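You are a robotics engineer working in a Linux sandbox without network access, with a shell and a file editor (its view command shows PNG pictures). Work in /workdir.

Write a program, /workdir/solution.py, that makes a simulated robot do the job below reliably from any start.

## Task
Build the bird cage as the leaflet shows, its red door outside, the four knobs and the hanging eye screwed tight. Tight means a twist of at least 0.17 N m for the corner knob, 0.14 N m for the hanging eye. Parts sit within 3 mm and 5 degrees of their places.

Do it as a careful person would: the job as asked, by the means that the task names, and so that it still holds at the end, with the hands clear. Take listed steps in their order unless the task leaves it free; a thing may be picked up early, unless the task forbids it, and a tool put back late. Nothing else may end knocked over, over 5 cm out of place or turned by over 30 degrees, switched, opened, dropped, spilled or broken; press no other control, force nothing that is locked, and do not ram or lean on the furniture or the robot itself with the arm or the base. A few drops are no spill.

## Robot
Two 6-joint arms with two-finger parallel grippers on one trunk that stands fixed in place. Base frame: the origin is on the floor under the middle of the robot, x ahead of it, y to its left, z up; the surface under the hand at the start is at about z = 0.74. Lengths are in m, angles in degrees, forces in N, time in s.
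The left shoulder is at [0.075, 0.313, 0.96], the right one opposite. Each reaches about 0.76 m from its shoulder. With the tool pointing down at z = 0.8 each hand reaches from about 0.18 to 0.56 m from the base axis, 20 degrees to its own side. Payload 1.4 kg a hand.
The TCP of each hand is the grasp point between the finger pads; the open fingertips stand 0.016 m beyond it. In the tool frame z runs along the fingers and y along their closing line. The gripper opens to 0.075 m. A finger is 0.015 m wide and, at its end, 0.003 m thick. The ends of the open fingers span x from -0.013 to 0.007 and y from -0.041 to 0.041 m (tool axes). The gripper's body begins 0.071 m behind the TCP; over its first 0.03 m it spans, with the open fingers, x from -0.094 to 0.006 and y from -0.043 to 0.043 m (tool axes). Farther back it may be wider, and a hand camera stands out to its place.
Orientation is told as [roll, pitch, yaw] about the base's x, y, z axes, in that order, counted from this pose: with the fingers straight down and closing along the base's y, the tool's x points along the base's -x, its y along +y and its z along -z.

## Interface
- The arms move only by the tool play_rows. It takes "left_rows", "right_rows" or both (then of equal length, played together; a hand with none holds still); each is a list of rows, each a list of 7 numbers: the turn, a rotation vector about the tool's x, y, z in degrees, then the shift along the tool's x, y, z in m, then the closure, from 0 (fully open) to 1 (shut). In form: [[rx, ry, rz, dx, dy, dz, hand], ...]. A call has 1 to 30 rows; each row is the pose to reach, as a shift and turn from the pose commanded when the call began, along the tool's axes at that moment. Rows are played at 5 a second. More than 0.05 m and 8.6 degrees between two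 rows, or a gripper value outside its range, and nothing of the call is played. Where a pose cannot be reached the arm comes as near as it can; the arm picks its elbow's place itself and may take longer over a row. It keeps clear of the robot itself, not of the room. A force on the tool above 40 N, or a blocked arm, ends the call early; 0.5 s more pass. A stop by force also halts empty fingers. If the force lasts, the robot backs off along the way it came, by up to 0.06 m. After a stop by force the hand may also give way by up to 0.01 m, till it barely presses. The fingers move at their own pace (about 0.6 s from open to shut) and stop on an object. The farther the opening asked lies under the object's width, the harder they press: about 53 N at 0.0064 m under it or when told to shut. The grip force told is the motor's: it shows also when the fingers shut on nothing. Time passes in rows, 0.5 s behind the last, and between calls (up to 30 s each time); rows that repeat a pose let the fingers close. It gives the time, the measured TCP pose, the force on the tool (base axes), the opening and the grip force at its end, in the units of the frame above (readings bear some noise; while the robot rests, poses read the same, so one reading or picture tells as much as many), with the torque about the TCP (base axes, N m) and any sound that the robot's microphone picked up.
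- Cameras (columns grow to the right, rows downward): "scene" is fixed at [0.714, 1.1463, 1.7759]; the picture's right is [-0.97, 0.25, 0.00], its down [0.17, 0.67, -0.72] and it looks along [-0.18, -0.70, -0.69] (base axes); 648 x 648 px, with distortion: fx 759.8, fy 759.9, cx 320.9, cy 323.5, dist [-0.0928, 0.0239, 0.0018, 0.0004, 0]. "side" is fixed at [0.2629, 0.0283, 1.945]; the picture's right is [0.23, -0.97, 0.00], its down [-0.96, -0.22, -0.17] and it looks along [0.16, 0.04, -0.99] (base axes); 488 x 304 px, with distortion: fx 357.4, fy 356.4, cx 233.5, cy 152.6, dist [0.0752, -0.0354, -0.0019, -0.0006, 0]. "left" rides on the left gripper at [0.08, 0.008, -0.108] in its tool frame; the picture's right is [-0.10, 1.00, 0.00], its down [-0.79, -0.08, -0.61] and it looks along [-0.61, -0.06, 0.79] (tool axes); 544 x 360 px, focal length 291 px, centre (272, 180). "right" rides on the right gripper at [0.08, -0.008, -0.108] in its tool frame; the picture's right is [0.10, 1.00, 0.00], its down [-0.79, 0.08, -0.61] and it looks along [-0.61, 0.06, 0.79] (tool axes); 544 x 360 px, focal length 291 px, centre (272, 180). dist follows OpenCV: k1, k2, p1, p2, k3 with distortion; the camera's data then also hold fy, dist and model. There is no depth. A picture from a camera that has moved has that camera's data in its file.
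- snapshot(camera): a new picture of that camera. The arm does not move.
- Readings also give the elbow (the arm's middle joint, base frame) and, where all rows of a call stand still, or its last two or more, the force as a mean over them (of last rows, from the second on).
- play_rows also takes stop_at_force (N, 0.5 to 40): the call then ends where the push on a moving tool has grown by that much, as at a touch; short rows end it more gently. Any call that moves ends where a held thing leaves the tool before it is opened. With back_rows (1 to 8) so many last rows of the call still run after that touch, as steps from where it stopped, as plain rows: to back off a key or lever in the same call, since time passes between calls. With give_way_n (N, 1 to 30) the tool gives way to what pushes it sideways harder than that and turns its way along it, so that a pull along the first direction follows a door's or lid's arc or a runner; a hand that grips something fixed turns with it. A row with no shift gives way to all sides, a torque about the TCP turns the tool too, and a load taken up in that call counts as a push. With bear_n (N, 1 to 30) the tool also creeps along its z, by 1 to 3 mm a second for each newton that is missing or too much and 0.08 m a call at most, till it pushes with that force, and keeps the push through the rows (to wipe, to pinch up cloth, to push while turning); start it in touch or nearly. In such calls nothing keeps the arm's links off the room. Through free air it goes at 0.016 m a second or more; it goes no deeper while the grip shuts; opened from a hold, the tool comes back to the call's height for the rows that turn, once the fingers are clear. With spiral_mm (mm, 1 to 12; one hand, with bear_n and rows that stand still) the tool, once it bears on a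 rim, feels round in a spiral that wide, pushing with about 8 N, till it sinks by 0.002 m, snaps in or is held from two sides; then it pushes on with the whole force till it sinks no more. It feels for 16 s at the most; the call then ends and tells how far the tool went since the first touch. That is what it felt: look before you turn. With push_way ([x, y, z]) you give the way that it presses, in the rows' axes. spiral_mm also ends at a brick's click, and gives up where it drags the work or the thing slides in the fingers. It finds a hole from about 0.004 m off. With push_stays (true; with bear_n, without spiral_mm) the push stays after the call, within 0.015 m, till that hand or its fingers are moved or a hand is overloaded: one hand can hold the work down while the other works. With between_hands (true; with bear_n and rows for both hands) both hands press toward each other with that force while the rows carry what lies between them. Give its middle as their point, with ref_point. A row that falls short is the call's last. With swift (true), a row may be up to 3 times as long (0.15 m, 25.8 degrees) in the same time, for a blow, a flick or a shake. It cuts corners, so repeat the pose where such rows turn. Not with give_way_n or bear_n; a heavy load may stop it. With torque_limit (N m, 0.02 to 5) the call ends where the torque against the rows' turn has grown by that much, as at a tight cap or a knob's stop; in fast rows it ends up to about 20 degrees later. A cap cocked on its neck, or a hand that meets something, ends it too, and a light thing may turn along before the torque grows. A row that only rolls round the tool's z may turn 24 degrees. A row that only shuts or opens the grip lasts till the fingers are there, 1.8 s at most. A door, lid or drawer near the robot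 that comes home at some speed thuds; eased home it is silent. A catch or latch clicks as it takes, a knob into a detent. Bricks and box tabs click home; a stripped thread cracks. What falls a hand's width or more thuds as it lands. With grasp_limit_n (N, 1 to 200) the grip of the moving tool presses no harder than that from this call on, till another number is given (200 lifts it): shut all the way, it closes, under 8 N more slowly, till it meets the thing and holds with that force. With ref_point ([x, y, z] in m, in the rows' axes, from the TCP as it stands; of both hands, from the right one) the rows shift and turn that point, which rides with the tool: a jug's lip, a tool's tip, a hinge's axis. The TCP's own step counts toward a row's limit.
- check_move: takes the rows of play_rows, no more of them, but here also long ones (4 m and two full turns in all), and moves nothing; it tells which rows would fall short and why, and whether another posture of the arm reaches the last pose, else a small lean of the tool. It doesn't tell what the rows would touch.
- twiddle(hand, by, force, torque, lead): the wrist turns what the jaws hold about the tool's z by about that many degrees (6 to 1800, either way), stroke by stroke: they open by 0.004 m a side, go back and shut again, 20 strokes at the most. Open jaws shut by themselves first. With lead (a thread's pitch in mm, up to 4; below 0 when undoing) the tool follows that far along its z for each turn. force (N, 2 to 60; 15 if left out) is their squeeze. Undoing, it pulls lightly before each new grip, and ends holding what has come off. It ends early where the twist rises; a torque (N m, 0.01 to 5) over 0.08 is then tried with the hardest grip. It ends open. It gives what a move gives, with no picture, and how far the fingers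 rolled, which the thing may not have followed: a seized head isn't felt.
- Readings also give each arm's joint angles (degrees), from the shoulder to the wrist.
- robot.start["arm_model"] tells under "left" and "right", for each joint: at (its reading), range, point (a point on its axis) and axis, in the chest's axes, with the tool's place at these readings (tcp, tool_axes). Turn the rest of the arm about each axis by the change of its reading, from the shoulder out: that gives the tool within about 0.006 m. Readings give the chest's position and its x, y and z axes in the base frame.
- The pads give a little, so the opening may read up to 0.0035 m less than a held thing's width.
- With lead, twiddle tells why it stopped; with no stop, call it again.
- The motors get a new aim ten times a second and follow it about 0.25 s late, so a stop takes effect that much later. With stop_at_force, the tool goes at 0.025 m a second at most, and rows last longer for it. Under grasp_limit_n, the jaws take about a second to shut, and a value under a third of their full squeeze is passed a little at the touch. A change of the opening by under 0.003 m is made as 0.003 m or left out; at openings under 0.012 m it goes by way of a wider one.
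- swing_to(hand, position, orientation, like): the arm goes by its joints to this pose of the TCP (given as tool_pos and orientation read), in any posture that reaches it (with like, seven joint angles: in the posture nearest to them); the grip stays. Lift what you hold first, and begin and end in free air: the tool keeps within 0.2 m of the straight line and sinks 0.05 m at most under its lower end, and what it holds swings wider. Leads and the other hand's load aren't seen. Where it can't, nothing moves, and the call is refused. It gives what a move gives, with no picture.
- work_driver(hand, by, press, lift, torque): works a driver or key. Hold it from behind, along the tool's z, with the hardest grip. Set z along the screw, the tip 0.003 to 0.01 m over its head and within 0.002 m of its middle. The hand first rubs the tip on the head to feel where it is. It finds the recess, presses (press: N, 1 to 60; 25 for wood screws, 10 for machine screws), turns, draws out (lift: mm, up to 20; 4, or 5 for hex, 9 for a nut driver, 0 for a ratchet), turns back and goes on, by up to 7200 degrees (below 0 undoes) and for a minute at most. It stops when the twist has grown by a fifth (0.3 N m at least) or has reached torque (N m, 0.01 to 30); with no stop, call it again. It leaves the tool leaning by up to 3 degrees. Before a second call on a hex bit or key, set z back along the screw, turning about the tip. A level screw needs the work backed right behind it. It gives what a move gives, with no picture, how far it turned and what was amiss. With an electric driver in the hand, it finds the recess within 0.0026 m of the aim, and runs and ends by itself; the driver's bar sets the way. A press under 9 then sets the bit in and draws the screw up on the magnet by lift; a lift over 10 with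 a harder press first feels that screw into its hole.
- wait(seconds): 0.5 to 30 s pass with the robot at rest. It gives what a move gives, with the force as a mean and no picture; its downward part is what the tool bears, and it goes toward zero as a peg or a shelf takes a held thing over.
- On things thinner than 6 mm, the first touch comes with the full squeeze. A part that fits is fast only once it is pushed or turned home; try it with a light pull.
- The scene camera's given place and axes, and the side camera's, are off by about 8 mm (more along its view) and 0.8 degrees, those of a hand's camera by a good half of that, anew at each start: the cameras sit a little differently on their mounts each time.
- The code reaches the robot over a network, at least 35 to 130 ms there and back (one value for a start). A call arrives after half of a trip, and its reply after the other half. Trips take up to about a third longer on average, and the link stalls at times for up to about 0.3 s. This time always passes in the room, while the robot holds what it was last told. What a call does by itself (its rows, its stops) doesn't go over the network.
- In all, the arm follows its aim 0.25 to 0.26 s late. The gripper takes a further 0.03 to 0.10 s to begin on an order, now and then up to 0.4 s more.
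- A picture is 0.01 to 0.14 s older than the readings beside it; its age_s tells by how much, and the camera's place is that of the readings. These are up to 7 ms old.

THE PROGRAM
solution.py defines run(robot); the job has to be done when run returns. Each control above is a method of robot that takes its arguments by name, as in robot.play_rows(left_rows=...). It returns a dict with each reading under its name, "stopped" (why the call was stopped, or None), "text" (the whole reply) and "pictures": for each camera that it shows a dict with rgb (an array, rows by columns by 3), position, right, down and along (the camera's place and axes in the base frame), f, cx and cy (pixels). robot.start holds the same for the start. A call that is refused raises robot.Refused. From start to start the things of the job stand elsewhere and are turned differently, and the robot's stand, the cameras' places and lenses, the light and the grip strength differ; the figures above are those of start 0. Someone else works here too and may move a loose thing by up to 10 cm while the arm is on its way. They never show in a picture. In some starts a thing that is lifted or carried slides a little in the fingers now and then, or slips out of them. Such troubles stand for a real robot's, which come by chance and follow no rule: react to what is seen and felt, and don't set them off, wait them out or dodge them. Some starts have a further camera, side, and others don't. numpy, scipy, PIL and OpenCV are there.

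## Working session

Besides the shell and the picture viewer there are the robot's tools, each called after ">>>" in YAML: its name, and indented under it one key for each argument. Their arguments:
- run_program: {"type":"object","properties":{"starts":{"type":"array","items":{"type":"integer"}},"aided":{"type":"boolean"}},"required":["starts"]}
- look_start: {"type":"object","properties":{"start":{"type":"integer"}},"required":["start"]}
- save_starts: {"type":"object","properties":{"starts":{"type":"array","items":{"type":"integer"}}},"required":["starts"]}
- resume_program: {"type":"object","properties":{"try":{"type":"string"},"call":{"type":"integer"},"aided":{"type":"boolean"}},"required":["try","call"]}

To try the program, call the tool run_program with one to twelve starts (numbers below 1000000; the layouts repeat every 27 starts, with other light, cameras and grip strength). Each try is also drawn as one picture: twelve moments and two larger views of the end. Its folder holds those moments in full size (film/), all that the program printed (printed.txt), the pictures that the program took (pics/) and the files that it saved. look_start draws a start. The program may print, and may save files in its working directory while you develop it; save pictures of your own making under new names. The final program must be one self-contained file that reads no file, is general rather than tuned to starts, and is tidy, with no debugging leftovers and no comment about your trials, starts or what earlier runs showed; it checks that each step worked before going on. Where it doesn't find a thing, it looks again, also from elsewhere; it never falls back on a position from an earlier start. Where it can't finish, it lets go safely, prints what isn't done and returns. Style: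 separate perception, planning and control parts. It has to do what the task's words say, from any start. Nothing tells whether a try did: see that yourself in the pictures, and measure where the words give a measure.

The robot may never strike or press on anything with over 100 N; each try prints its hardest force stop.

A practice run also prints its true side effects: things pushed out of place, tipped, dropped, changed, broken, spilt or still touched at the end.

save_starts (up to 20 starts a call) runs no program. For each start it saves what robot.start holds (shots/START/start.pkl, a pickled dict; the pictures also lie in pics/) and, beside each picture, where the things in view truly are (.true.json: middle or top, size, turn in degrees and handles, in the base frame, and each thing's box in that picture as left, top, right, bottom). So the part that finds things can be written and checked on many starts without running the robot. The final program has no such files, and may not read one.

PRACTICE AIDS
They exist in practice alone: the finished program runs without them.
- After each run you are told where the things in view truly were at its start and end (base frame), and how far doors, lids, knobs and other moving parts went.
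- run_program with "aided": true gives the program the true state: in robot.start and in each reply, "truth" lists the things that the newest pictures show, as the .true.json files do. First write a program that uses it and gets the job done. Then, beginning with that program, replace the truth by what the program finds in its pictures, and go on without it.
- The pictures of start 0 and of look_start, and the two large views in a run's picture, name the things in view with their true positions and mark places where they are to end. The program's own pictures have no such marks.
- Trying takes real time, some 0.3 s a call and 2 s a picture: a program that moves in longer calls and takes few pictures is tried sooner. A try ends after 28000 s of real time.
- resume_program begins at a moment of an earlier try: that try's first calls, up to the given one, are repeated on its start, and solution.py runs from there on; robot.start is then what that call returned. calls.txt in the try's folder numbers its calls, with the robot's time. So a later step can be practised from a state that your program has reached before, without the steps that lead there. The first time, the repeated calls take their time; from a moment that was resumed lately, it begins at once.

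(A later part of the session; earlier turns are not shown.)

View /workdir/tmp/a.png

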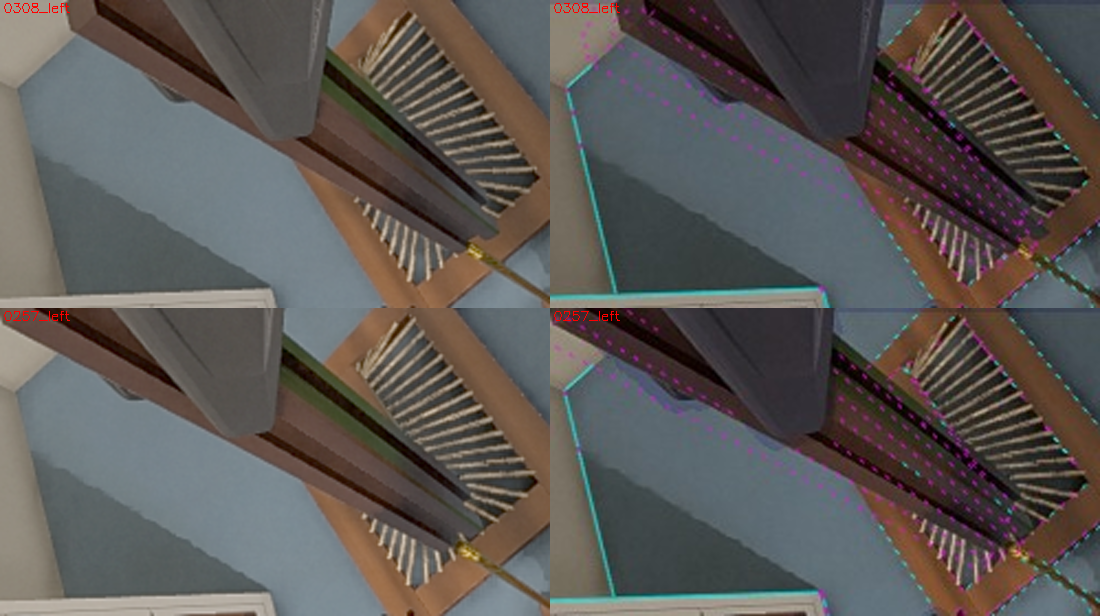

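```bash
cd /workdir; wc src/*.py dev/*.py; ls runs | tail -5; cat src/j_job.py
```

```text
   138    554   3647 src/a_geom.py
   138   1082   8211 src/b_shape.py
   138   1097   7413 src/c_arm.py
   320   2490  19548 src/d_see.py
   246   1857  12545 src/e_kit.py
   329   1907  16829 src/f_world.py
   176   1218  10434 src/g_find.py
   338   2258  19414 src/h_plan.py
   139    783   7237 src/i_ctrl.py
   334   1680  16871 src/j_job.py
    22     74   1253 dev/am1.py
    39    139   2153 dev/am2.py
    34    153   2604 dev/am3.py
     7     30    639 dev/am4.py
    56    200   3255 dev/ba.py
  2296  14926 122149 dev/cage.py
    62    193   3611 dev/cal.py
    29    120   1885 dev/col.py
    14     34    678 dev/e1.py
    26     56   1227 dev/e2.py
    28     53   1785 dev/e3.py
    24     69   1442 dev/e4.py
    29     93   1593 dev/e5.py
    13     49    864 dev/e6.py
    25     65   1475 dev/e7.py
    30    102   1570 dev/env.py
    92    317   4995 dev/explib.py
    22     60   1294 dev/fing.py
    64    155   3560 dev/fing2.py
    22    124   1461 dev/fr.py
    15     51    925 dev/fr2.py
    80    306   4467 dev/harness.py
    18     42    819 dev/kin0.py
    63    132   4760 dev/kit0.py
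    38    144   2231 dev/lib2.py
    14     50    786 dev/mont.py
    19     82   1080 dev/ov.py
    31    161   2144 dev/routes.py
     9     30    446 dev/t.py
    11     26    537 dev/t2.py
    15     33    827 dev/tmp_find.py
     7     20    377 dev/x1.py
     6     19    279 dev/x2.py
     5      9    158 dev/x3.py
  5561  33043 301478 total
014_start12
015_start12
016_start12
017_start12
018_start12


# ---------------------------------------------------------------------------- the job

def home(arm):
    return arm.inverse(pose((0.29, 0.06 + 0.33 * arm.side, 1.11), tool_axes(45 * DEG, -15 * DEG * arm.side)))


class Worker:
    """Looks at, picks up, passes on and sets down the parts."""

    def __init__(self, robot):
        self.world = World()
        self.rig, self.planner, self.finder = Rig(robot, self.world), Planner(self.world), Finder(self.world)
        self.things, self.tools = self.world.things, self.world.tools
        self.fixed = [name for name in robot.start["pictures"] if name not in HANDS]

    def look(self, camera, only=None):
        picture = self.rig.snapshot(camera)
        picture.supports = self.world.observe(picture, only)
        return picture

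    def go(self, hand, goal):
        """Moves an arm to joint angles by a free path, sending the other arm home if it is in the way."""
        tool, idle = self.tools[hand], other(hand)
        blocked = self.planner.space(arm=idle).clearance(tool.arm, goal, tool.opening, self.planner.load(hand))[0] < 0.002
        corners = None if blocked else self.planner.path(hand, goal)
        if corners is None and travel(self.tools[idle].joints(), home(self.tools[idle].arm)) > 0.02:
            away = self.planner.path(idle, home(self.tools[idle].arm))
            if away is not None:
                self.rig.travel(idle, away)
        corners = self.planner.path(hand, goal) if corners is None else corners
        if corners is None:
            raise Trouble(f"the {hand} arm finds no free path")
        self.rig.travel(hand, corners)

    def go_home(self, hand):
        if travel(self.tools[hand].joints(), home(self.tools[hand].arm)) > 0.02:
            self.go(hand, home(self.tools[hand].arm))

    def make_room(self, hand, poses, opening):
        """Sends the other arm home if it is near where this one has to go."""
        tool, idle = self.tools[hand], self.tools[other(hand)]
        centres, radii = idle.arm.body(idle.joints(), idle.opening, self.planner.load(idle.hand))
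        if Space([], centres[0], radii).clearance(tool.arm, tool.arm.inverse(np.array(poses)), opening, self.planner.load(hand),
                                                  own=False).min() < 0.03:
            self.go_home(idle.hand)

    def peer(self, hand, point, distances, without=()):
        """Takes a hand's picture of a point from a free view, if it has one."""
        space, sight = self.planner.space(arm=other(hand)), self.planner.space(without, other(hand))
        for q, camera in itertools.islice(zip(*self.planner.views(hand, point, distances, space)), 80):
            ray = np.linspace(camera[:3, 3], point + 0.04 * unit(camera[:3, 3] - point), 30)
            if camera[2, 2] < -0.6 and sight.gaps(ray[None], np.zeros(30))[0] > 0.012:
                self.go(hand, q)
                return self.look(hand)
        return None

    def tour(self):
        """Has the hands take pictures of the whole table."""
        pictures, table = [], self.things["table"].pose()
        for hand, spots in (("left", ((-170, 430), (0, 300), (-120, 50))), ("right", ((-150, -420), (0, -250), (-120, 0)))):
            for x, y in spots:
                pictures.append(self.peer(hand, apply(table, (x * MM, y * MM, 0.05)), (0.28, 0.4), self.world.known()))
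            self.go_home(hand)
        return list(filter(None, pictures))

    def survey(self, start):
        """Finds the furniture and the parts, and learns on them how the arms and the cameras are off."""
        for hand in HANDS:
            self.world.sight_fingers(hand, start["pictures"][hand])
            self.rig.anchor(hand)
        for hand in HANDS:
            self.go_home(hand)
        pictures = [self.rig.snapshot(name) for name in self.fixed]
        rack, table = self.things["rack"], self.things["table"]
        if self.finder.find([rack], pictures, 2.0, looks=FULL_RACK):
            raise Trouble("the rack is not to be seen")
        for name, local in SLOTS.items():
            self.things[name].reset(rack, local, spread((0.5, 0.5, 0.1), (0.3, 0.3, 0.5 if "perch" not in name else 5)))
            self.things[name].known = True
        table.reset(rack, slot(5.5, -264, 0), spread((6, 6, 0.1), (0.02, 0.02, 0.2)))
        table.known = True
        for picture in pictures:
            self.world.observe(picture)
        big = [self.things[name] for name in ("leaflet", "base", "roof", "tray")]
        lost = self.finder.find(big, pictures, 3.0)
        for picture in pictures:
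            self.world.observe(picture, big)
        self.planner.surveyed = not lost
        pictures += self.tour()
        lost = self.finder.find(lost, pictures, 3.0)
        self.planner.surveyed = not lost
        self.finder.find([thing for thing in self.things.values() if not thing.known], pictures, 2.0)

    def confirm(self, hand, thing):
        """Looks at a thing, which someone may have moved, and gives it up as lost if it is not about there."""
        if thing.parent is self.world.room:
            thing.loosen(spread((2.5, 2.5, 0), (0, 0, 1.5)), thing.kind.middle)
        if self.look(hand).supports.get(thing, 1) < SUPPORTED and thing.parent is self.world.room:
            self.lose(thing)
            raise Trouble(f"the {thing.name} is not where it was")

    def lose(self, thing):
        thing.attach(self.world.room)
        thing.known = False

    def seek(self, thing):
        """Searches for a thing that has been moved or has fallen, round its last place and then all over the table."""
        near, pictures = thing.middle() * (1, 1, 0) + TABLE_Z * EZ, []
        hands = HANDS if near[1] > 0 else HANDS[::-1]
        for hand, within in zip(hands, (0.15, 0.3)):
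            pictures += filter(None, [self.peer(hand, near, (0.28, 0.4), self.world.known())])
            pictures += [self.look(name) for name in self.fixed]
            if not self.finder.find([thing], pictures, 2.0, near=near, within=within):
                break
            self.go_home(hand)
        else:
            if self.finder.find([thing], self.tour() + [self.look(name) for name in self.fixed], 1.5):
                raise Trouble(f"the {thing.name} is not to be seen")
        log("found", thing.name, thing.middle() * 1000, near * 1000)

    def withdraw(self, hand):
        """Takes a hand out of a tight place: up with what it holds, else back along its fingers."""
        tool, thing = self.tools[hand], self.world.held(hand)
        if thing and tool.opening < thing.grasp.width - 0.0045:
            self.lose(thing)
        elif thing:
            self.rig.glide(hand, shifted(tool.pose(), self.planner.site(thing, thing.pose()).lift * EZ))
        if not self.world.held(hand) and tool.pose()[2, 3] < 1.0:
            self.rig.open(hand, max(tool.opening, 0.02))
            self.rig.glide(hand, backed(tool.pose(), 0.04))

    def persist(self, step, thing, *args):
        """Carries out a step with a thing, starting it afresh after each trouble."""
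        for tries_left in reversed(range(6)):
            try:
                for lost in (self.things["base"], thing):
                    if not lost.known:
                        self.seek(lost)
                return step(thing, *args)
            except Trouble as trouble:
                log("TROUBLE", trouble)
                if not tries_left:
                    raise
                for hand in HANDS:
                    with contextlib.suppress(Trouble):
                        self.withdraw(hand)

    def pick(self, thing, hold):
        """Goes to a thing by sight and shuts a hand on it."""
        hand, grasp = hold
        tool, trim = self.tools[hand], np.zeros(6)

        def goal(back):
            return backed(thing.pose() @ grasp.tool, back)

        if not isinstance(thing.parent, Tool):
            self.make_room(hand, [goal(STANDOFF), goal(0), shifted(goal(0), 0.1 * EZ)], grasp.opening)
        self.rig.open(hand, grasp.opening)
        self.go(hand, tool.arm.inverse(goal(STANDOFF)))
        for back in (0.024, 0):
            self.confirm(hand, thing)
            self.rig.glide(hand, goal(back), trim=trim)
            trim += 0.7 * self.rig.miss(hand, goal(back))
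        at = mm(gap(inv(grasp.tool) @ inv(thing.pose()) @ tool.pose(), np.eye(4)))
        opening = self.rig.shut(hand, grasp.force)
        log("at", at, round((opening - grasp.width) * 1000, 1))
        if not -0.0045 < opening - grasp.width < 0.003:
            self.rig.open(hand, grasp.opening)
            raise Trouble(f"the {hand} hand missed the {thing.name}")
        self.world.grip(thing, hold)

    def check_hold(self, thing):
        """Looks how a thing now sits in the fingers."""
        hand = thing.parent.hand
        if self.tools[hand].opening < thing.grasp.width - 0.0045:
            raise Trouble(f"the {thing.name} slipped out")
        before = thing.local
        thing.loosen(spread((0.7, 0.1, 0.7), (0.3, 1.5, 0.3) if thing.grasp.flat else 1.5), thing.grasp.centre)
        support = self.look(hand).supports.get(thing)
        log("hold", support and round(support, 2), mm(gap(thing.local, before)))

    def let_go(self, hand, grasp):
        self.rig.open(hand, grasp.opening)
        self.tools[hand].strain(0.2 * DEG)
        self.rig.glide(hand, backed(self.tools[hand].pose(), STANDOFF), 0.02)

    def carry(self, thing, T):
        """Takes a held thing to a pose by a free path."""
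        tool = thing.parent
        self.go(tool.hand, tool.arm.inverse(T @ inv(thing.local)))
        self.check_hold(thing)

    def set_down(self, thing, T):
        """Lowers a held thing onto the table and leaves it there."""
        hand = thing.parent.hand
        self.rig.glide(hand, shifted(T, -0.0015 * EZ) @ inv(thing.local))
        thing.attach(self.world.room)
        thing.loosen(spread((1.5, 1.5, 3), 3), thing.grasp.centre)
        self.world.expect(thing, self.world.room, T, spread((50, 50, 0.1), (0.05, 0.05, 30)))
        self.let_go(hand, thing.grasp)

    def bring(self, thing, goals, hands=HANDS, liking=None):
        """Brings a thing over one of the goal sites, changing the hold as needed; gives that site."""
        cost, legs = self.planner.route(thing, goals, hands, liking)
        log("route", thing.name, round(cost, 1), show(legs))
        if legs is None:
            raise Trouble(f"no way to bring the {thing.name} to its place")
        for hold, site in legs:
            if not isinstance(thing.parent, Tool):
                lift = self.planner.site(thing, thing.pose()).lift
                self.pick(thing, hold)
                self.rig.glide(hold.hand, shifted(self.tools[hold.hand].pose(), lift * EZ))
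                self.check_hold(thing)
            elif thing.parent.hand != hold.hand:
                giver, grasp = thing.parent.hand, thing.grasp
                self.pick(thing, hold)
                self.let_go(giver, grasp)
                self.go_home(giver)
            self.carry(thing, shifted(site.pose, site.lift * EZ))
            if site.kind == "table":
                self.set_down(thing, site.pose)
        return site

    def watch(self, thing, group, poses):
        """Sends the free hand to where its camera best shows a held thing and what it goes into."""
        hand, idle = thing.parent.hand, other(thing.parent.hand)
        space = self.planner.space(arm=hand, poses=self.tools[hand].arm.inverse(np.array(poses)))
        target = apply(thing.pose(), (0, 0, 0))
        q, cameras = self.planner.views(idle, target, (0.14, 0.2 + 1.5 * thing.kind.radius), space, 4000)
        chosen = self.world.rng.permutation(len(q))[:24]
        doubts = [self.world.foresee(idle, q[i], cameras[i], thing, group) for i in chosen]
        log("views", len(q), np.sort(doubts)[:8] * 1000)
        for i in chosen[np.argsort(doubts)[:3]]:
            corners = self.planner.path(idle, q[i])
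            if corners is not None:
                self.rig.travel(idle, corners)
                return [idle]
        return []

    def insert(self, thing, local):
        """Lowers a held part into its seat on the base."""
        base, tool = self.things["base"], thing.parent
        hand, mouth = tool.hand, MOUTHS[thing.name.split()[0]] * MM

        def goal(height):
            return base.pose() @ pose(height * EZ) @ local @ inv(thing.local)

        def offset():
            return gap(inv(base.pose()) @ thing.pose(), local)

        def look(first=False):
            for camera in cameras:
                self.look(camera)
            log("  seen", mm(offset()), mm(np.sqrt(np.diag(thing.seen_from(base)[1] @ self.world.belief.cov @ thing.seen_from(base)[1].T))) if first else "")

        self.rig.glide(hand, goal(mouth + 0.012))
        group = [base] + [one for one in self.world.known() if one.fitted]
        cameras = [hand] + self.watch(thing, group, [goal(height) for height in np.linspace(0, mouth + 0.03, 5)])
        look(True)
        trim = np.zeros(6)
        for attempt in range(12):
            self.rig.swoop(hand, goal(mouth + 0.028), goal(mouth + 0.004), goal(mouth + 0.004), trim)
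            miss = self.rig.miss(hand, goal(mouth + 0.004))
            log("hover", mm(offset()))
            trim += miss / (1.3 + attempt / 2)
            look()
            self.rig.swoop(hand, goal(mouth + 0.028), goal(mouth + 0.004), goal(mouth - 0.006), trim)
            log("down", mm(offset()))
            tool.strain(0.4 * DEG)
            thing.loosen(spread(0.5, 1), thing.grasp.centre)
            look()
            if offset()[2] < mouth - 0.003:
                break
            tool.strain(0.4 * DEG)
            thing.loosen(spread(0.5, 1), thing.grasp.centre)
        else:
            raise Trouble(f"the {thing.name} does not go in")
        self.rig.glide(hand, goal(-0.002), 0.008, trim)
        log("bottom", mm(offset()), self.rig.reply[f"{hand}_contact_force"])
        tool.strain(0.4 * DEG)
        thing.loosen(spread(0.5, 1), thing.grasp.centre)
        look()
        thing.attach(base)
        thing.loosen(spread((1, 1, 2), 1.5))
        self.let_go(hand, thing.grasp)
        look()
        thing.fitted = True

    def fit(self, thing, seats):
        """Takes a part to one of the given seats on the base and puts it in."""
        base, mouth = self.things["base"], MOUTHS[thing.name.split()[0]] * MM
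        seats = [seat @ twin for seat in seats for twin in thing.kind.twins[::max(len(thing.kind.twins) // 4, 1)]]
        goals = [self.planner.site(thing, base.pose() @ seat, mouth + 0.028) for seat in seats]
        site = self.bring(thing, goals)
        self.insert(thing, next(seat for seat, goal in zip(seats, goals) if goal is site))

    def free_seats(self, kind):
        """The seats for a kind that are still empty, the farthest from the left arm first."""
        taken = [thing.local[:2, 3] for thing in self.world.all(kind) if thing.fitted]
        seats = [seat for seat in SEATS[kind] if all(np.linalg.norm(seat[:2, 3] - place) > 0.02 for place in taken)]
        return sorted(seats, key=lambda seat: -np.linalg.norm((self.things["base"].pose() @ seat)[:2, 3] - (0.06, 0.3)))

    def put(self, thing, sites):
        """Sets a thing down at one of the given sites on the table."""
        self.bring(thing, sites)

    def put_aside(self, thing):
        sites = self.planner.resting_sites(thing)
        sites.sort(key=lambda site: np.linalg.norm(site.pose[:2, 3] - thing.middle()[:2]) + 0.7 * site.pose[0, 3] + 0.1 * tilt_of(site.pose))
        self.put(thing, sites[:40])

    def in_the_way(self, spot):
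        space = Space([(KINDS["base"].shape, spot)])
        loose = [thing for thing in self.world.known() if thing.parent is self.world.room and thing.kind.pinches and thing.name != "base"]
        return [thing for thing in loose if space.gaps(carried(thing.kind, thing.pose())[None, :, :3], thing.kind.balls[:, 3])[0] < 0.015]

    def place_base(self):
        """Clears a place that both arms reach, and stands the base there with its long sides to the left and right."""
        base, rack = self.things["base"], self.things["rack"].pose()
        x, most = max(0.39, self.things["table"].pose()[0, 3] - 0.25), min(rack[1, 3] - 0.225, 0.06)
        spot = min((flat_pose(x, y, math.pi) for y in np.linspace(min(most, 0), most, 7)),
                   key=lambda T: len(self.in_the_way(T)) + 20 * abs(T[1, 3] - 0.03))
        self.planner.reserved = [(base.kind.shape, spot)]
        for thing in self.in_the_way(spot):
            self.persist(self.put_aside, thing)
            checkpoint(self, thing.name)
        self.persist(self.put, base, [Site(spot @ twin, 0.045, "table") for twin in base.kind.twins])
        base.local = base.kind.nearest_twin(base.local, spot)


def run(robot):
    Worker(robot).survey(robot.start)
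```

```bash
cd /workdir; cat src/f_world.py
```

```text
# ---------------------------------------------------------------------------- perception: the model of the room

STATE_SIZE = 240
ON_TABLE = spread((1, 1, 0.15), (0.05, 0.05, 1))
SUPPORTED = 0.16


class Belief:
    """One Gaussian over the errors of all that is estimated: arms, cameras and things."""

    def __init__(self):
        self.cov, self.owners, self.used = np.zeros((STATE_SIZE, STATE_SIZE)), [], 0

    def add(self, owner, covariance):
        span = slice(self.used, self.used + len(covariance))
        self.cov[span, span], self.used = covariance, span.stop
        self.owners.append(owner)
        return span

    def renew(self, span, slopes, noise):
        """Makes a span of the errors a linear function of the present errors, plus noise."""
        rows = slopes @ self.cov
        self.cov[span], self.cov[:, span] = rows, rows.T
        self.cov[span, span] = rows @ slopes.T + noise

    def learn(self, slopes, sharpness, pull):
        """Takes in a measurement of slopes @ errors, given by its information matrix and vector."""
        cross = self.cov @ slopes.T
        gain = np.linalg.inv(np.eye(len(pull)) + sharpness @ slopes @ cross)
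        change = cross @ gain @ pull
        self.cov -= cross @ gain @ sharpness @ cross.T
        self.cov = (self.cov + self.cov.T) / 2
        for owner in self.owners:
            owner.correct(change[owner.span])


class Room:
    """The base frame."""

    def pose(self):
        return np.eye(4)

    def slopes(self):
        """How the pose shifts and turns with the belief's errors."""
        return np.zeros((6, STATE_SIZE))

    def seen_from(self, other):
        """The pose in another frame, and its slopes there."""
        T, F = self.pose(), other.pose()
        return inv(F) @ T, twice(F[:3, :3].T) @ (self.slopes() - lever(T[:3, 3] - F[:3, 3]) @ other.slopes())


class Frame(Room):
    """A frame that rides on a parent, at a pose that is estimated."""

    def __init__(self, belief, parent, local, covariance):
        self.belief, self.parent, self.local = belief, parent, local
        self.span = belief.add(self, covariance)

    def pose(self):
        return self.parent.pose() @ self.local

    def slopes(self):
        R = self.parent.pose()[:3, :3]
        slopes = lever(R @ self.local[:3, 3]) @ self.parent.slopes()
        slopes[:, self.span] += twice(R)
        return slopes

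    def correct(self, change):
        self.local = nudge(self.local, change)

    def reset(self, parent, local, covariance):
        self.parent, self.local = parent, local
        self.belief.renew(self.span, np.zeros((6, STATE_SIZE)), covariance)

    def attach(self, parent):
        self.local, slopes = self.seen_from(parent)
        self.parent = parent
        self.belief.renew(self.span, slopes, 0)

    def loosen(self, covariance, about=(0, 0, 0)):
        """Allows for an unseen move about one of its own points, given along the parent's axes."""
        carry = lever(-self.local[:3, :3] @ about)
        self.belief.cov[self.span, self.span] += carry @ covariance @ carry.T


class Tool(Room):
    """An arm's true tool frame: its joints are off by offsets, drift, sag and backlash, its foot by a pose."""

    DRIFT = np.array([0.05, 0.04, 0.04, 0.05, 0.06, 0.06]) * DEG

    def __init__(self, belief, hand):
        self.belief, self.arm, self.hand = belief, Kinematics(hand), hand
        self.arm.foot = nudge(self.arm.foot, np.array([0, 0, 0, 0.1, -0.9, 0]) * DEG)
        self.errors = np.array([np.zeros(6), np.zeros(6), (0, 0.05, 0.1, 0.35, 1.7, 0), (-0.15, -0.02, 0, 0, -0.05, -0.02)]) * DEG
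        sizes = np.concatenate([np.array([0.7, 0.7, 0.7, 3.5, 1.5, 2.7]) * DEG, self.DRIFT,
                                np.array([0, 0.04, 0.1, 0.3, 0.5, 0.3, 0.05, 0.02, 0.02, 0.02, 0.04, 0.03]) * DEG,
                                np.full(3, 0.006), np.array([0.3, 0.5, 0.05]) * DEG])
        root = np.diag(sizes)
        working = self.arm.inverse(pose((0.4, 0.25 * self.arm.side, 0.85), TOOL_DOWN))
        root[24:27, :6] = -self.arm.jacobian(working)[:3] * sizes[:6]
        self.span = belief.add(self, root @ root.T)
        self.reading, self.lash, self.opening, self.cache = working, np.zeros(6), FULL_OPENING, None

    def read(self, reading, opening, way=()):
        """Takes in new readings of the joints, which got there by the given way."""
        steps = np.diff(np.vstack([self.reading, *way, reading]), axis=0)
        for step in steps[:-1] if len(way) else steps:
            self.lash = np.clip(self.lash + step / (0.3 * DEG), -1, 1)
        kept = math.exp(-np.linalg.norm(steps, axis=1).sum() / (15 * DEG))
        drift = slice(self.span.start + 6, self.span.start + 12)
        self.belief.renew(drift, kept * np.eye(STATE_SIZE)[drift], (1 - kept ** 2) * np.diag(self.DRIFT ** 2))
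        self.errors[1] *= kept
        self.reading, self.opening, self.cache = reading, opening, None

    def strain(self, size):
        """Allows for the links' bending under a new load or a touch."""
        drift = slice(self.span.start + 6, self.span.start + 12)
        self.belief.cov[drift, drift] += np.diag((size * np.array([0.5, 0.3, 0.3, 0.6, 1, 1])) ** 2)

    def state(self):
        if self.cache is None:
            weight = self.arm.weight(self.reading + self.errors[0])
            factors = np.array([np.ones(6), np.ones(6), weight, self.lash])
            q = self.reading + (factors * self.errors).sum(0)
            T, slopes = self.arm.forward(q), np.zeros((6, STATE_SIZE))
            slopes[:, self.span] = np.hstack([np.tile(self.arm.jacobian(q), 4) * factors.ravel(),
                                              lever(T[:3, 3] - self.arm.foot[:3, 3])])
            self.cache = q, T, slopes
        return self.cache

    def joints(self):
        return self.state()[0]

    def pose(self):
        return self.state()[1]

    def slopes(self):
        return self.state()[2]

    def readings_at(self, q, lash=0.0):
        """What the joints read when they truly stand at q."""
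        return q - self.errors[0] - self.errors[1] - self.errors[2] * self.arm.weight(q) - self.errors[3] * lash

    def correct(self, change):
        self.errors += change[:24].reshape(4, 6)
        self.arm.foot, self.cache = nudge(self.arm.foot, change[24:]), None


class Thing(Frame):
    """A part of the kit or of the furniture."""

    def __init__(self, belief, parent, name):
        super().__init__(belief, parent, np.eye(4), ON_TABLE)
        self.name, self.kind = name, KINDS[name.split()[0]]
        self.known, self.fitted, self.grasp = False, False, None

    def middle(self):
        return apply(self.pose(), self.kind.middle)


class World:
    """What is known of the arms, the cameras and the things, and how pictures improve on it."""

    COUNTS = {"cup": 2, "perch": 2, "post": 4, "short": 2, "knob": 4}

    def __init__(self):
        self.belief, self.room, self.rng = Belief(), Room(), np.random.default_rng(1)
        self.tools = {hand: Tool(self.belief, hand) for hand in HANDS}
        self.cameras = {hand: Frame(self.belief, tool, tool.arm.mount, spread((3, 3, 4.5), 0.3)) for hand, tool in self.tools.items()}
        names = [f"{kind} {k + 1}" if kind in self.COUNTS else kind for kind in KINDS for k in range(self.COUNTS.get(kind, 1))]
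        self.things = {name: Thing(self.belief, self.room, name) for name in names}

    def known(self):
        return [thing for thing in self.things.values() if thing.known]

    def all(self, kind):
        return [thing for thing in self.things.values() if thing.kind is KINDS[kind]]

    def held(self, hand):
        return next((thing for thing in self.known() if thing.parent is self.tools[hand]), None)

    def hold(self, thing):
        """The hold that a hand has on a thing, as it now sits in the fingers."""
        return Hold(thing.parent.hand, Grasp(inv(thing.local), thing.grasp.hold, thing.grasp.opening, 0.0))

    def take(self, name, data):
        """Makes a picture of a camera's data, with the robot blanked out."""
        picture = Picture(data)
        if name not in self.cameras:
            self.cameras[name] = Frame(self.belief, self.room, picture.given, spread(9, 0.7))
        picture.name, picture.camera, picture.place = name, self.cameras[name], self.cameras[name].pose()
        self.blank_out(picture, {hand: tool.joints() for hand, tool in self.tools.items()})
        return picture

    def blank_out(self, picture, joints):
        for hand, tool in self.tools.items():
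            centres, radii = tool.arm.body(joints[hand], tool.opening)
            slopes = tool.seen_from(picture.camera)[1][:3]
            doubt = 1.5 * math.sqrt(np.linalg.eigvalsh(slopes @ self.belief.cov @ slopes.T)[-1])
            first = len(tool.arm.balls) if hand == picture.name else 0
            picture.hide(apply(inv(picture.place), centres[0, first:]), 1.2 * radii[first:] + doubt + 0.5 * MM)
        if picture.name in HANDS:
            picture.sight[PALM_ROW:] = 0

    def foresee(self, hand, q, camera, thing, group):
        """How far off, across its way down, a thing would be known to be after a hand's view of it and a group."""
        picture = Picture(dict(rgb=np.zeros((360, 544, 3), np.uint8), f=291, cx=272, cy=180, position=camera[:3, 3],
                               right=camera[:3, 0], down=camera[:3, 1], along=camera[:3, 2]))
        picture.name, picture.camera, picture.place = hand, self.cameras[hand], camera
        self.blank_out(picture, {name: q if name == hand else tool.joints() for name, tool in self.tools.items()})
        things = self.known()
        placed = [(one.kind.shape, inv(camera) @ one.pose()) for one in things]
        marks = Marks(picture, placed, [i for i, one in enumerate(things) if one is thing or one in group])
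        marks.offsets, marks.fits = np.zeros((len(marks.pixel), 1)), 0.6 * marks.due(slice(None))[:, None] ** 2
        T, error = inv(camera) @ thing.pose(), np.zeros((6, 6))
        for rows in map(np.flatnonzero, (marks.body == things.index(thing), marks.body != things.index(thing))):
            weak = np.linalg.inv(spread(10, 5))
            seen = marks.settle(rows, marks.slopes(rows, T[:3, 3]), np.zeros(6), weak, np.zeros(6), (0.8,)).sharpness if len(rows) else 0
            error += np.linalg.inv(seen + weak) + self.floor(picture, T)
        slopes = twice(group[0].pose()[:3, :3]) @ thing.seen_from(group[0])[1]
        turn = twice(camera[:3, :3])
        after = np.linalg.inv(np.linalg.inv(slopes @ self.belief.cov @ slopes.T + spread(0.1, 0.05)) + np.linalg.inv(turn @ error @ turn.T))
        ends = [lever(thing.pose()[:3, :3] @ (corner * (1, 1, 0)))[:2] for corner in (thing.kind.shape.lo, thing.kind.shape.hi)]
        return math.sqrt(np.mean([np.trace(end @ after @ end.T) for end in ends]))

    def sight_fingers(self, hand, data):
        """Learns from the outline of a hand's open fingers how its camera sits on it."""
        picture, tool = Picture(data), self.tools[hand]
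        T, slopes = tool.seen_from(self.cameras[hand])
        guess, evidence = fit_body(lambda U: FingerMarks(picture, U, tool.opening), T, slopes @ self.belief.cov @ slopes.T,
                                   36, self.rng)
        if evidence.support > 0.45:
            self.take_in(T, slopes, guess, evidence, spread(0.15, 0.15))
        return evidence.support

    def take_in(self, T, slopes, guess, evidence, floor):
        """Takes in the evidence of edges that were sought round a guess, trusting it less where it surprises."""
        expected = slopes @ self.belief.cov @ slopes.T
        pull = evidence.pull - evidence.sharpness @ gap(T, guess)
        move = expected @ np.linalg.solve(np.eye(6) + evidence.sharpness @ (expected + floor), pull)
        surprise = move @ np.linalg.solve(expected + 1e-12 * np.eye(6), move)
        soften = np.linalg.inv(np.eye(6) + evidence.sharpness @ (floor + max(surprise / 16 - 1, 0) * expected))
        self.belief.learn(slopes, soften @ evidence.sharpness, soften @ pull)

    def placed(self, picture, things):
        into = inv(picture.camera.pose())
        return [(thing.kind.shape, into @ thing.pose()) for thing in things]

    def blur(self, marks, rows, slopes, origin):
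        """By how many pixels marks may be off."""
        rates = marks.slopes(rows, origin)
        return math.sqrt(np.mean(rates @ (slopes @ self.belief.cov @ slopes.T) * rates) * 6)

    def observe(self, picture, only=None):
        """Fits the known things to a picture; gives the support that each thing in view finds there."""
        things, supports, leaders = self.known(), {}, set()
        pending = [i for i, thing in enumerate(things) if only is None or thing in only]
        while pending:
            placed = self.placed(picture, things)
            marks = Marks(picture, placed, pending)
            rows = {i: np.flatnonzero(marks.body == i) for i in pending}
            pending = [i for i in pending if len(rows[i]) >= 10]
            blurs = {i: self.blur(marks, rows[i], things[i].seen_from(picture.camera)[1], placed[i][1][:3, 3]) for i in pending}
            done = sorted((i for i in pending if blurs[i] < 1.6), key=lambda i: -len(rows[i]))
            if done:
                marks.search(4, 3)
                for i in done:
                    supports[things[i]] = self.refine(marks, rows[i], things[i], placed[i][1])
            elif pending:
                lead = min(pending, key=lambda i: blurs[i] / len(rows[i]) ** 2)
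                into = twice(inv(picture.camera.pose())[:3, :3] @ things[lead].pose()[:3, :3])
                group = [i for i in pending if i == lead or lead not in leaders and self.blur(
                    marks, rows[i], into @ things[i].seen_from(things[lead])[1], placed[i][1][:3, 3]) < min(3, blurs[lead] / 2)]
                support = self.lock(picture, things[lead], placed, lead, group, blurs[lead])
                leaders.add(lead)
                if len(group) == 1:
                    supports[things[lead]], done = support, [lead]
            pending = [i for i in pending if i not in done]
        picture.place = picture.camera.pose()
        return supports

    def floor(self, picture, T):
        """The part of a fit's error that more edges do not lessen."""
        distance = max(np.linalg.norm(T[:3, 3]), 0.1)
        return spread(0.05 + 0.12 * distance / picture.f / MM, 0.05)

    def refine(self, marks, rows, thing, guess):
        T, slopes = thing.seen_from(marks.picture.camera)
        mean, precision = gap(T, guess), np.linalg.inv(slopes @ self.belief.cov @ slopes.T + self.floor(marks.picture, T))
        evidence = marks.settle(rows, marks.slopes(rows, guess[:3, 3]), mean, precision, mean, (2, 1.4, 1, 0.8, 0.8))
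        if evidence.support > SUPPORTED:
            self.take_in(T, slopes, guess, evidence, self.floor(marks.picture, T))
        return evidence.support

    def lock(self, picture, thing, placed, lead, group, blur):
        """Seeks a thing whose place is in doubt, together with those that are well known relative to it."""
        T, slopes = thing.seen_from(picture.camera)

        def make_marks(U):
            carry = U @ inv(T)
            return Marks(picture, [(shape, carry @ V if i in group else V) for i, (shape, V) in enumerate(placed)], group)

        floor = self.floor(picture, T) * (1 if len(group) == 1 else 9)
        guess, evidence = fit_body(make_marks, T, slopes @ self.belief.cov @ slopes.T + floor, min(3.5 * blur, 60), self.rng)
        if evidence and evidence.support > SUPPORTED:
            self.take_in(T, slopes, guess, evidence, floor)
        return evidence.support if evidence else 0.0

    def grip(self, thing, hold):
        """Notes that a hand has shut on a thing, which the pads have then squared and centred."""
        tool, grasp = self.tools[hold.hand], hold.grasp
        thing.attach(tool)
        thing.grasp, thing.fitted = grasp, False
        tool.strain(0.2 * DEG)
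        thing.loosen(spread((0.7, 2, 0.7), (3, 1.5, 3)), grasp.centre)
        centre, across = apply(thing.local, grasp.centre), thing.local[:3, :3] @ grasp.across
        slopes = np.zeros((3, STATE_SIZE))
        slopes[:, thing.span] = np.vstack([lever(centre - thing.local[:3, 3])[1], lever(across)[[0, 2]] * (0, 0, 0, 1, 1, 1)])
        sharpness = np.diag(np.array([0.4 * MM, *[(1 if grasp.flat else 3) * DEG] * 2]) ** -2)
        self.belief.learn(slopes, sharpness, -sharpness @ (centre[1], across[0], across[2]))

    def expect(self, thing, parent, local, covariance):
        """Takes in that a thing must be near a pose in another frame."""
        T, slopes = thing.seen_from(parent)
        sharpness = np.linalg.inv(covariance)
        self.belief.learn(slopes, sharpness, sharpness @ gap(local, T))
```

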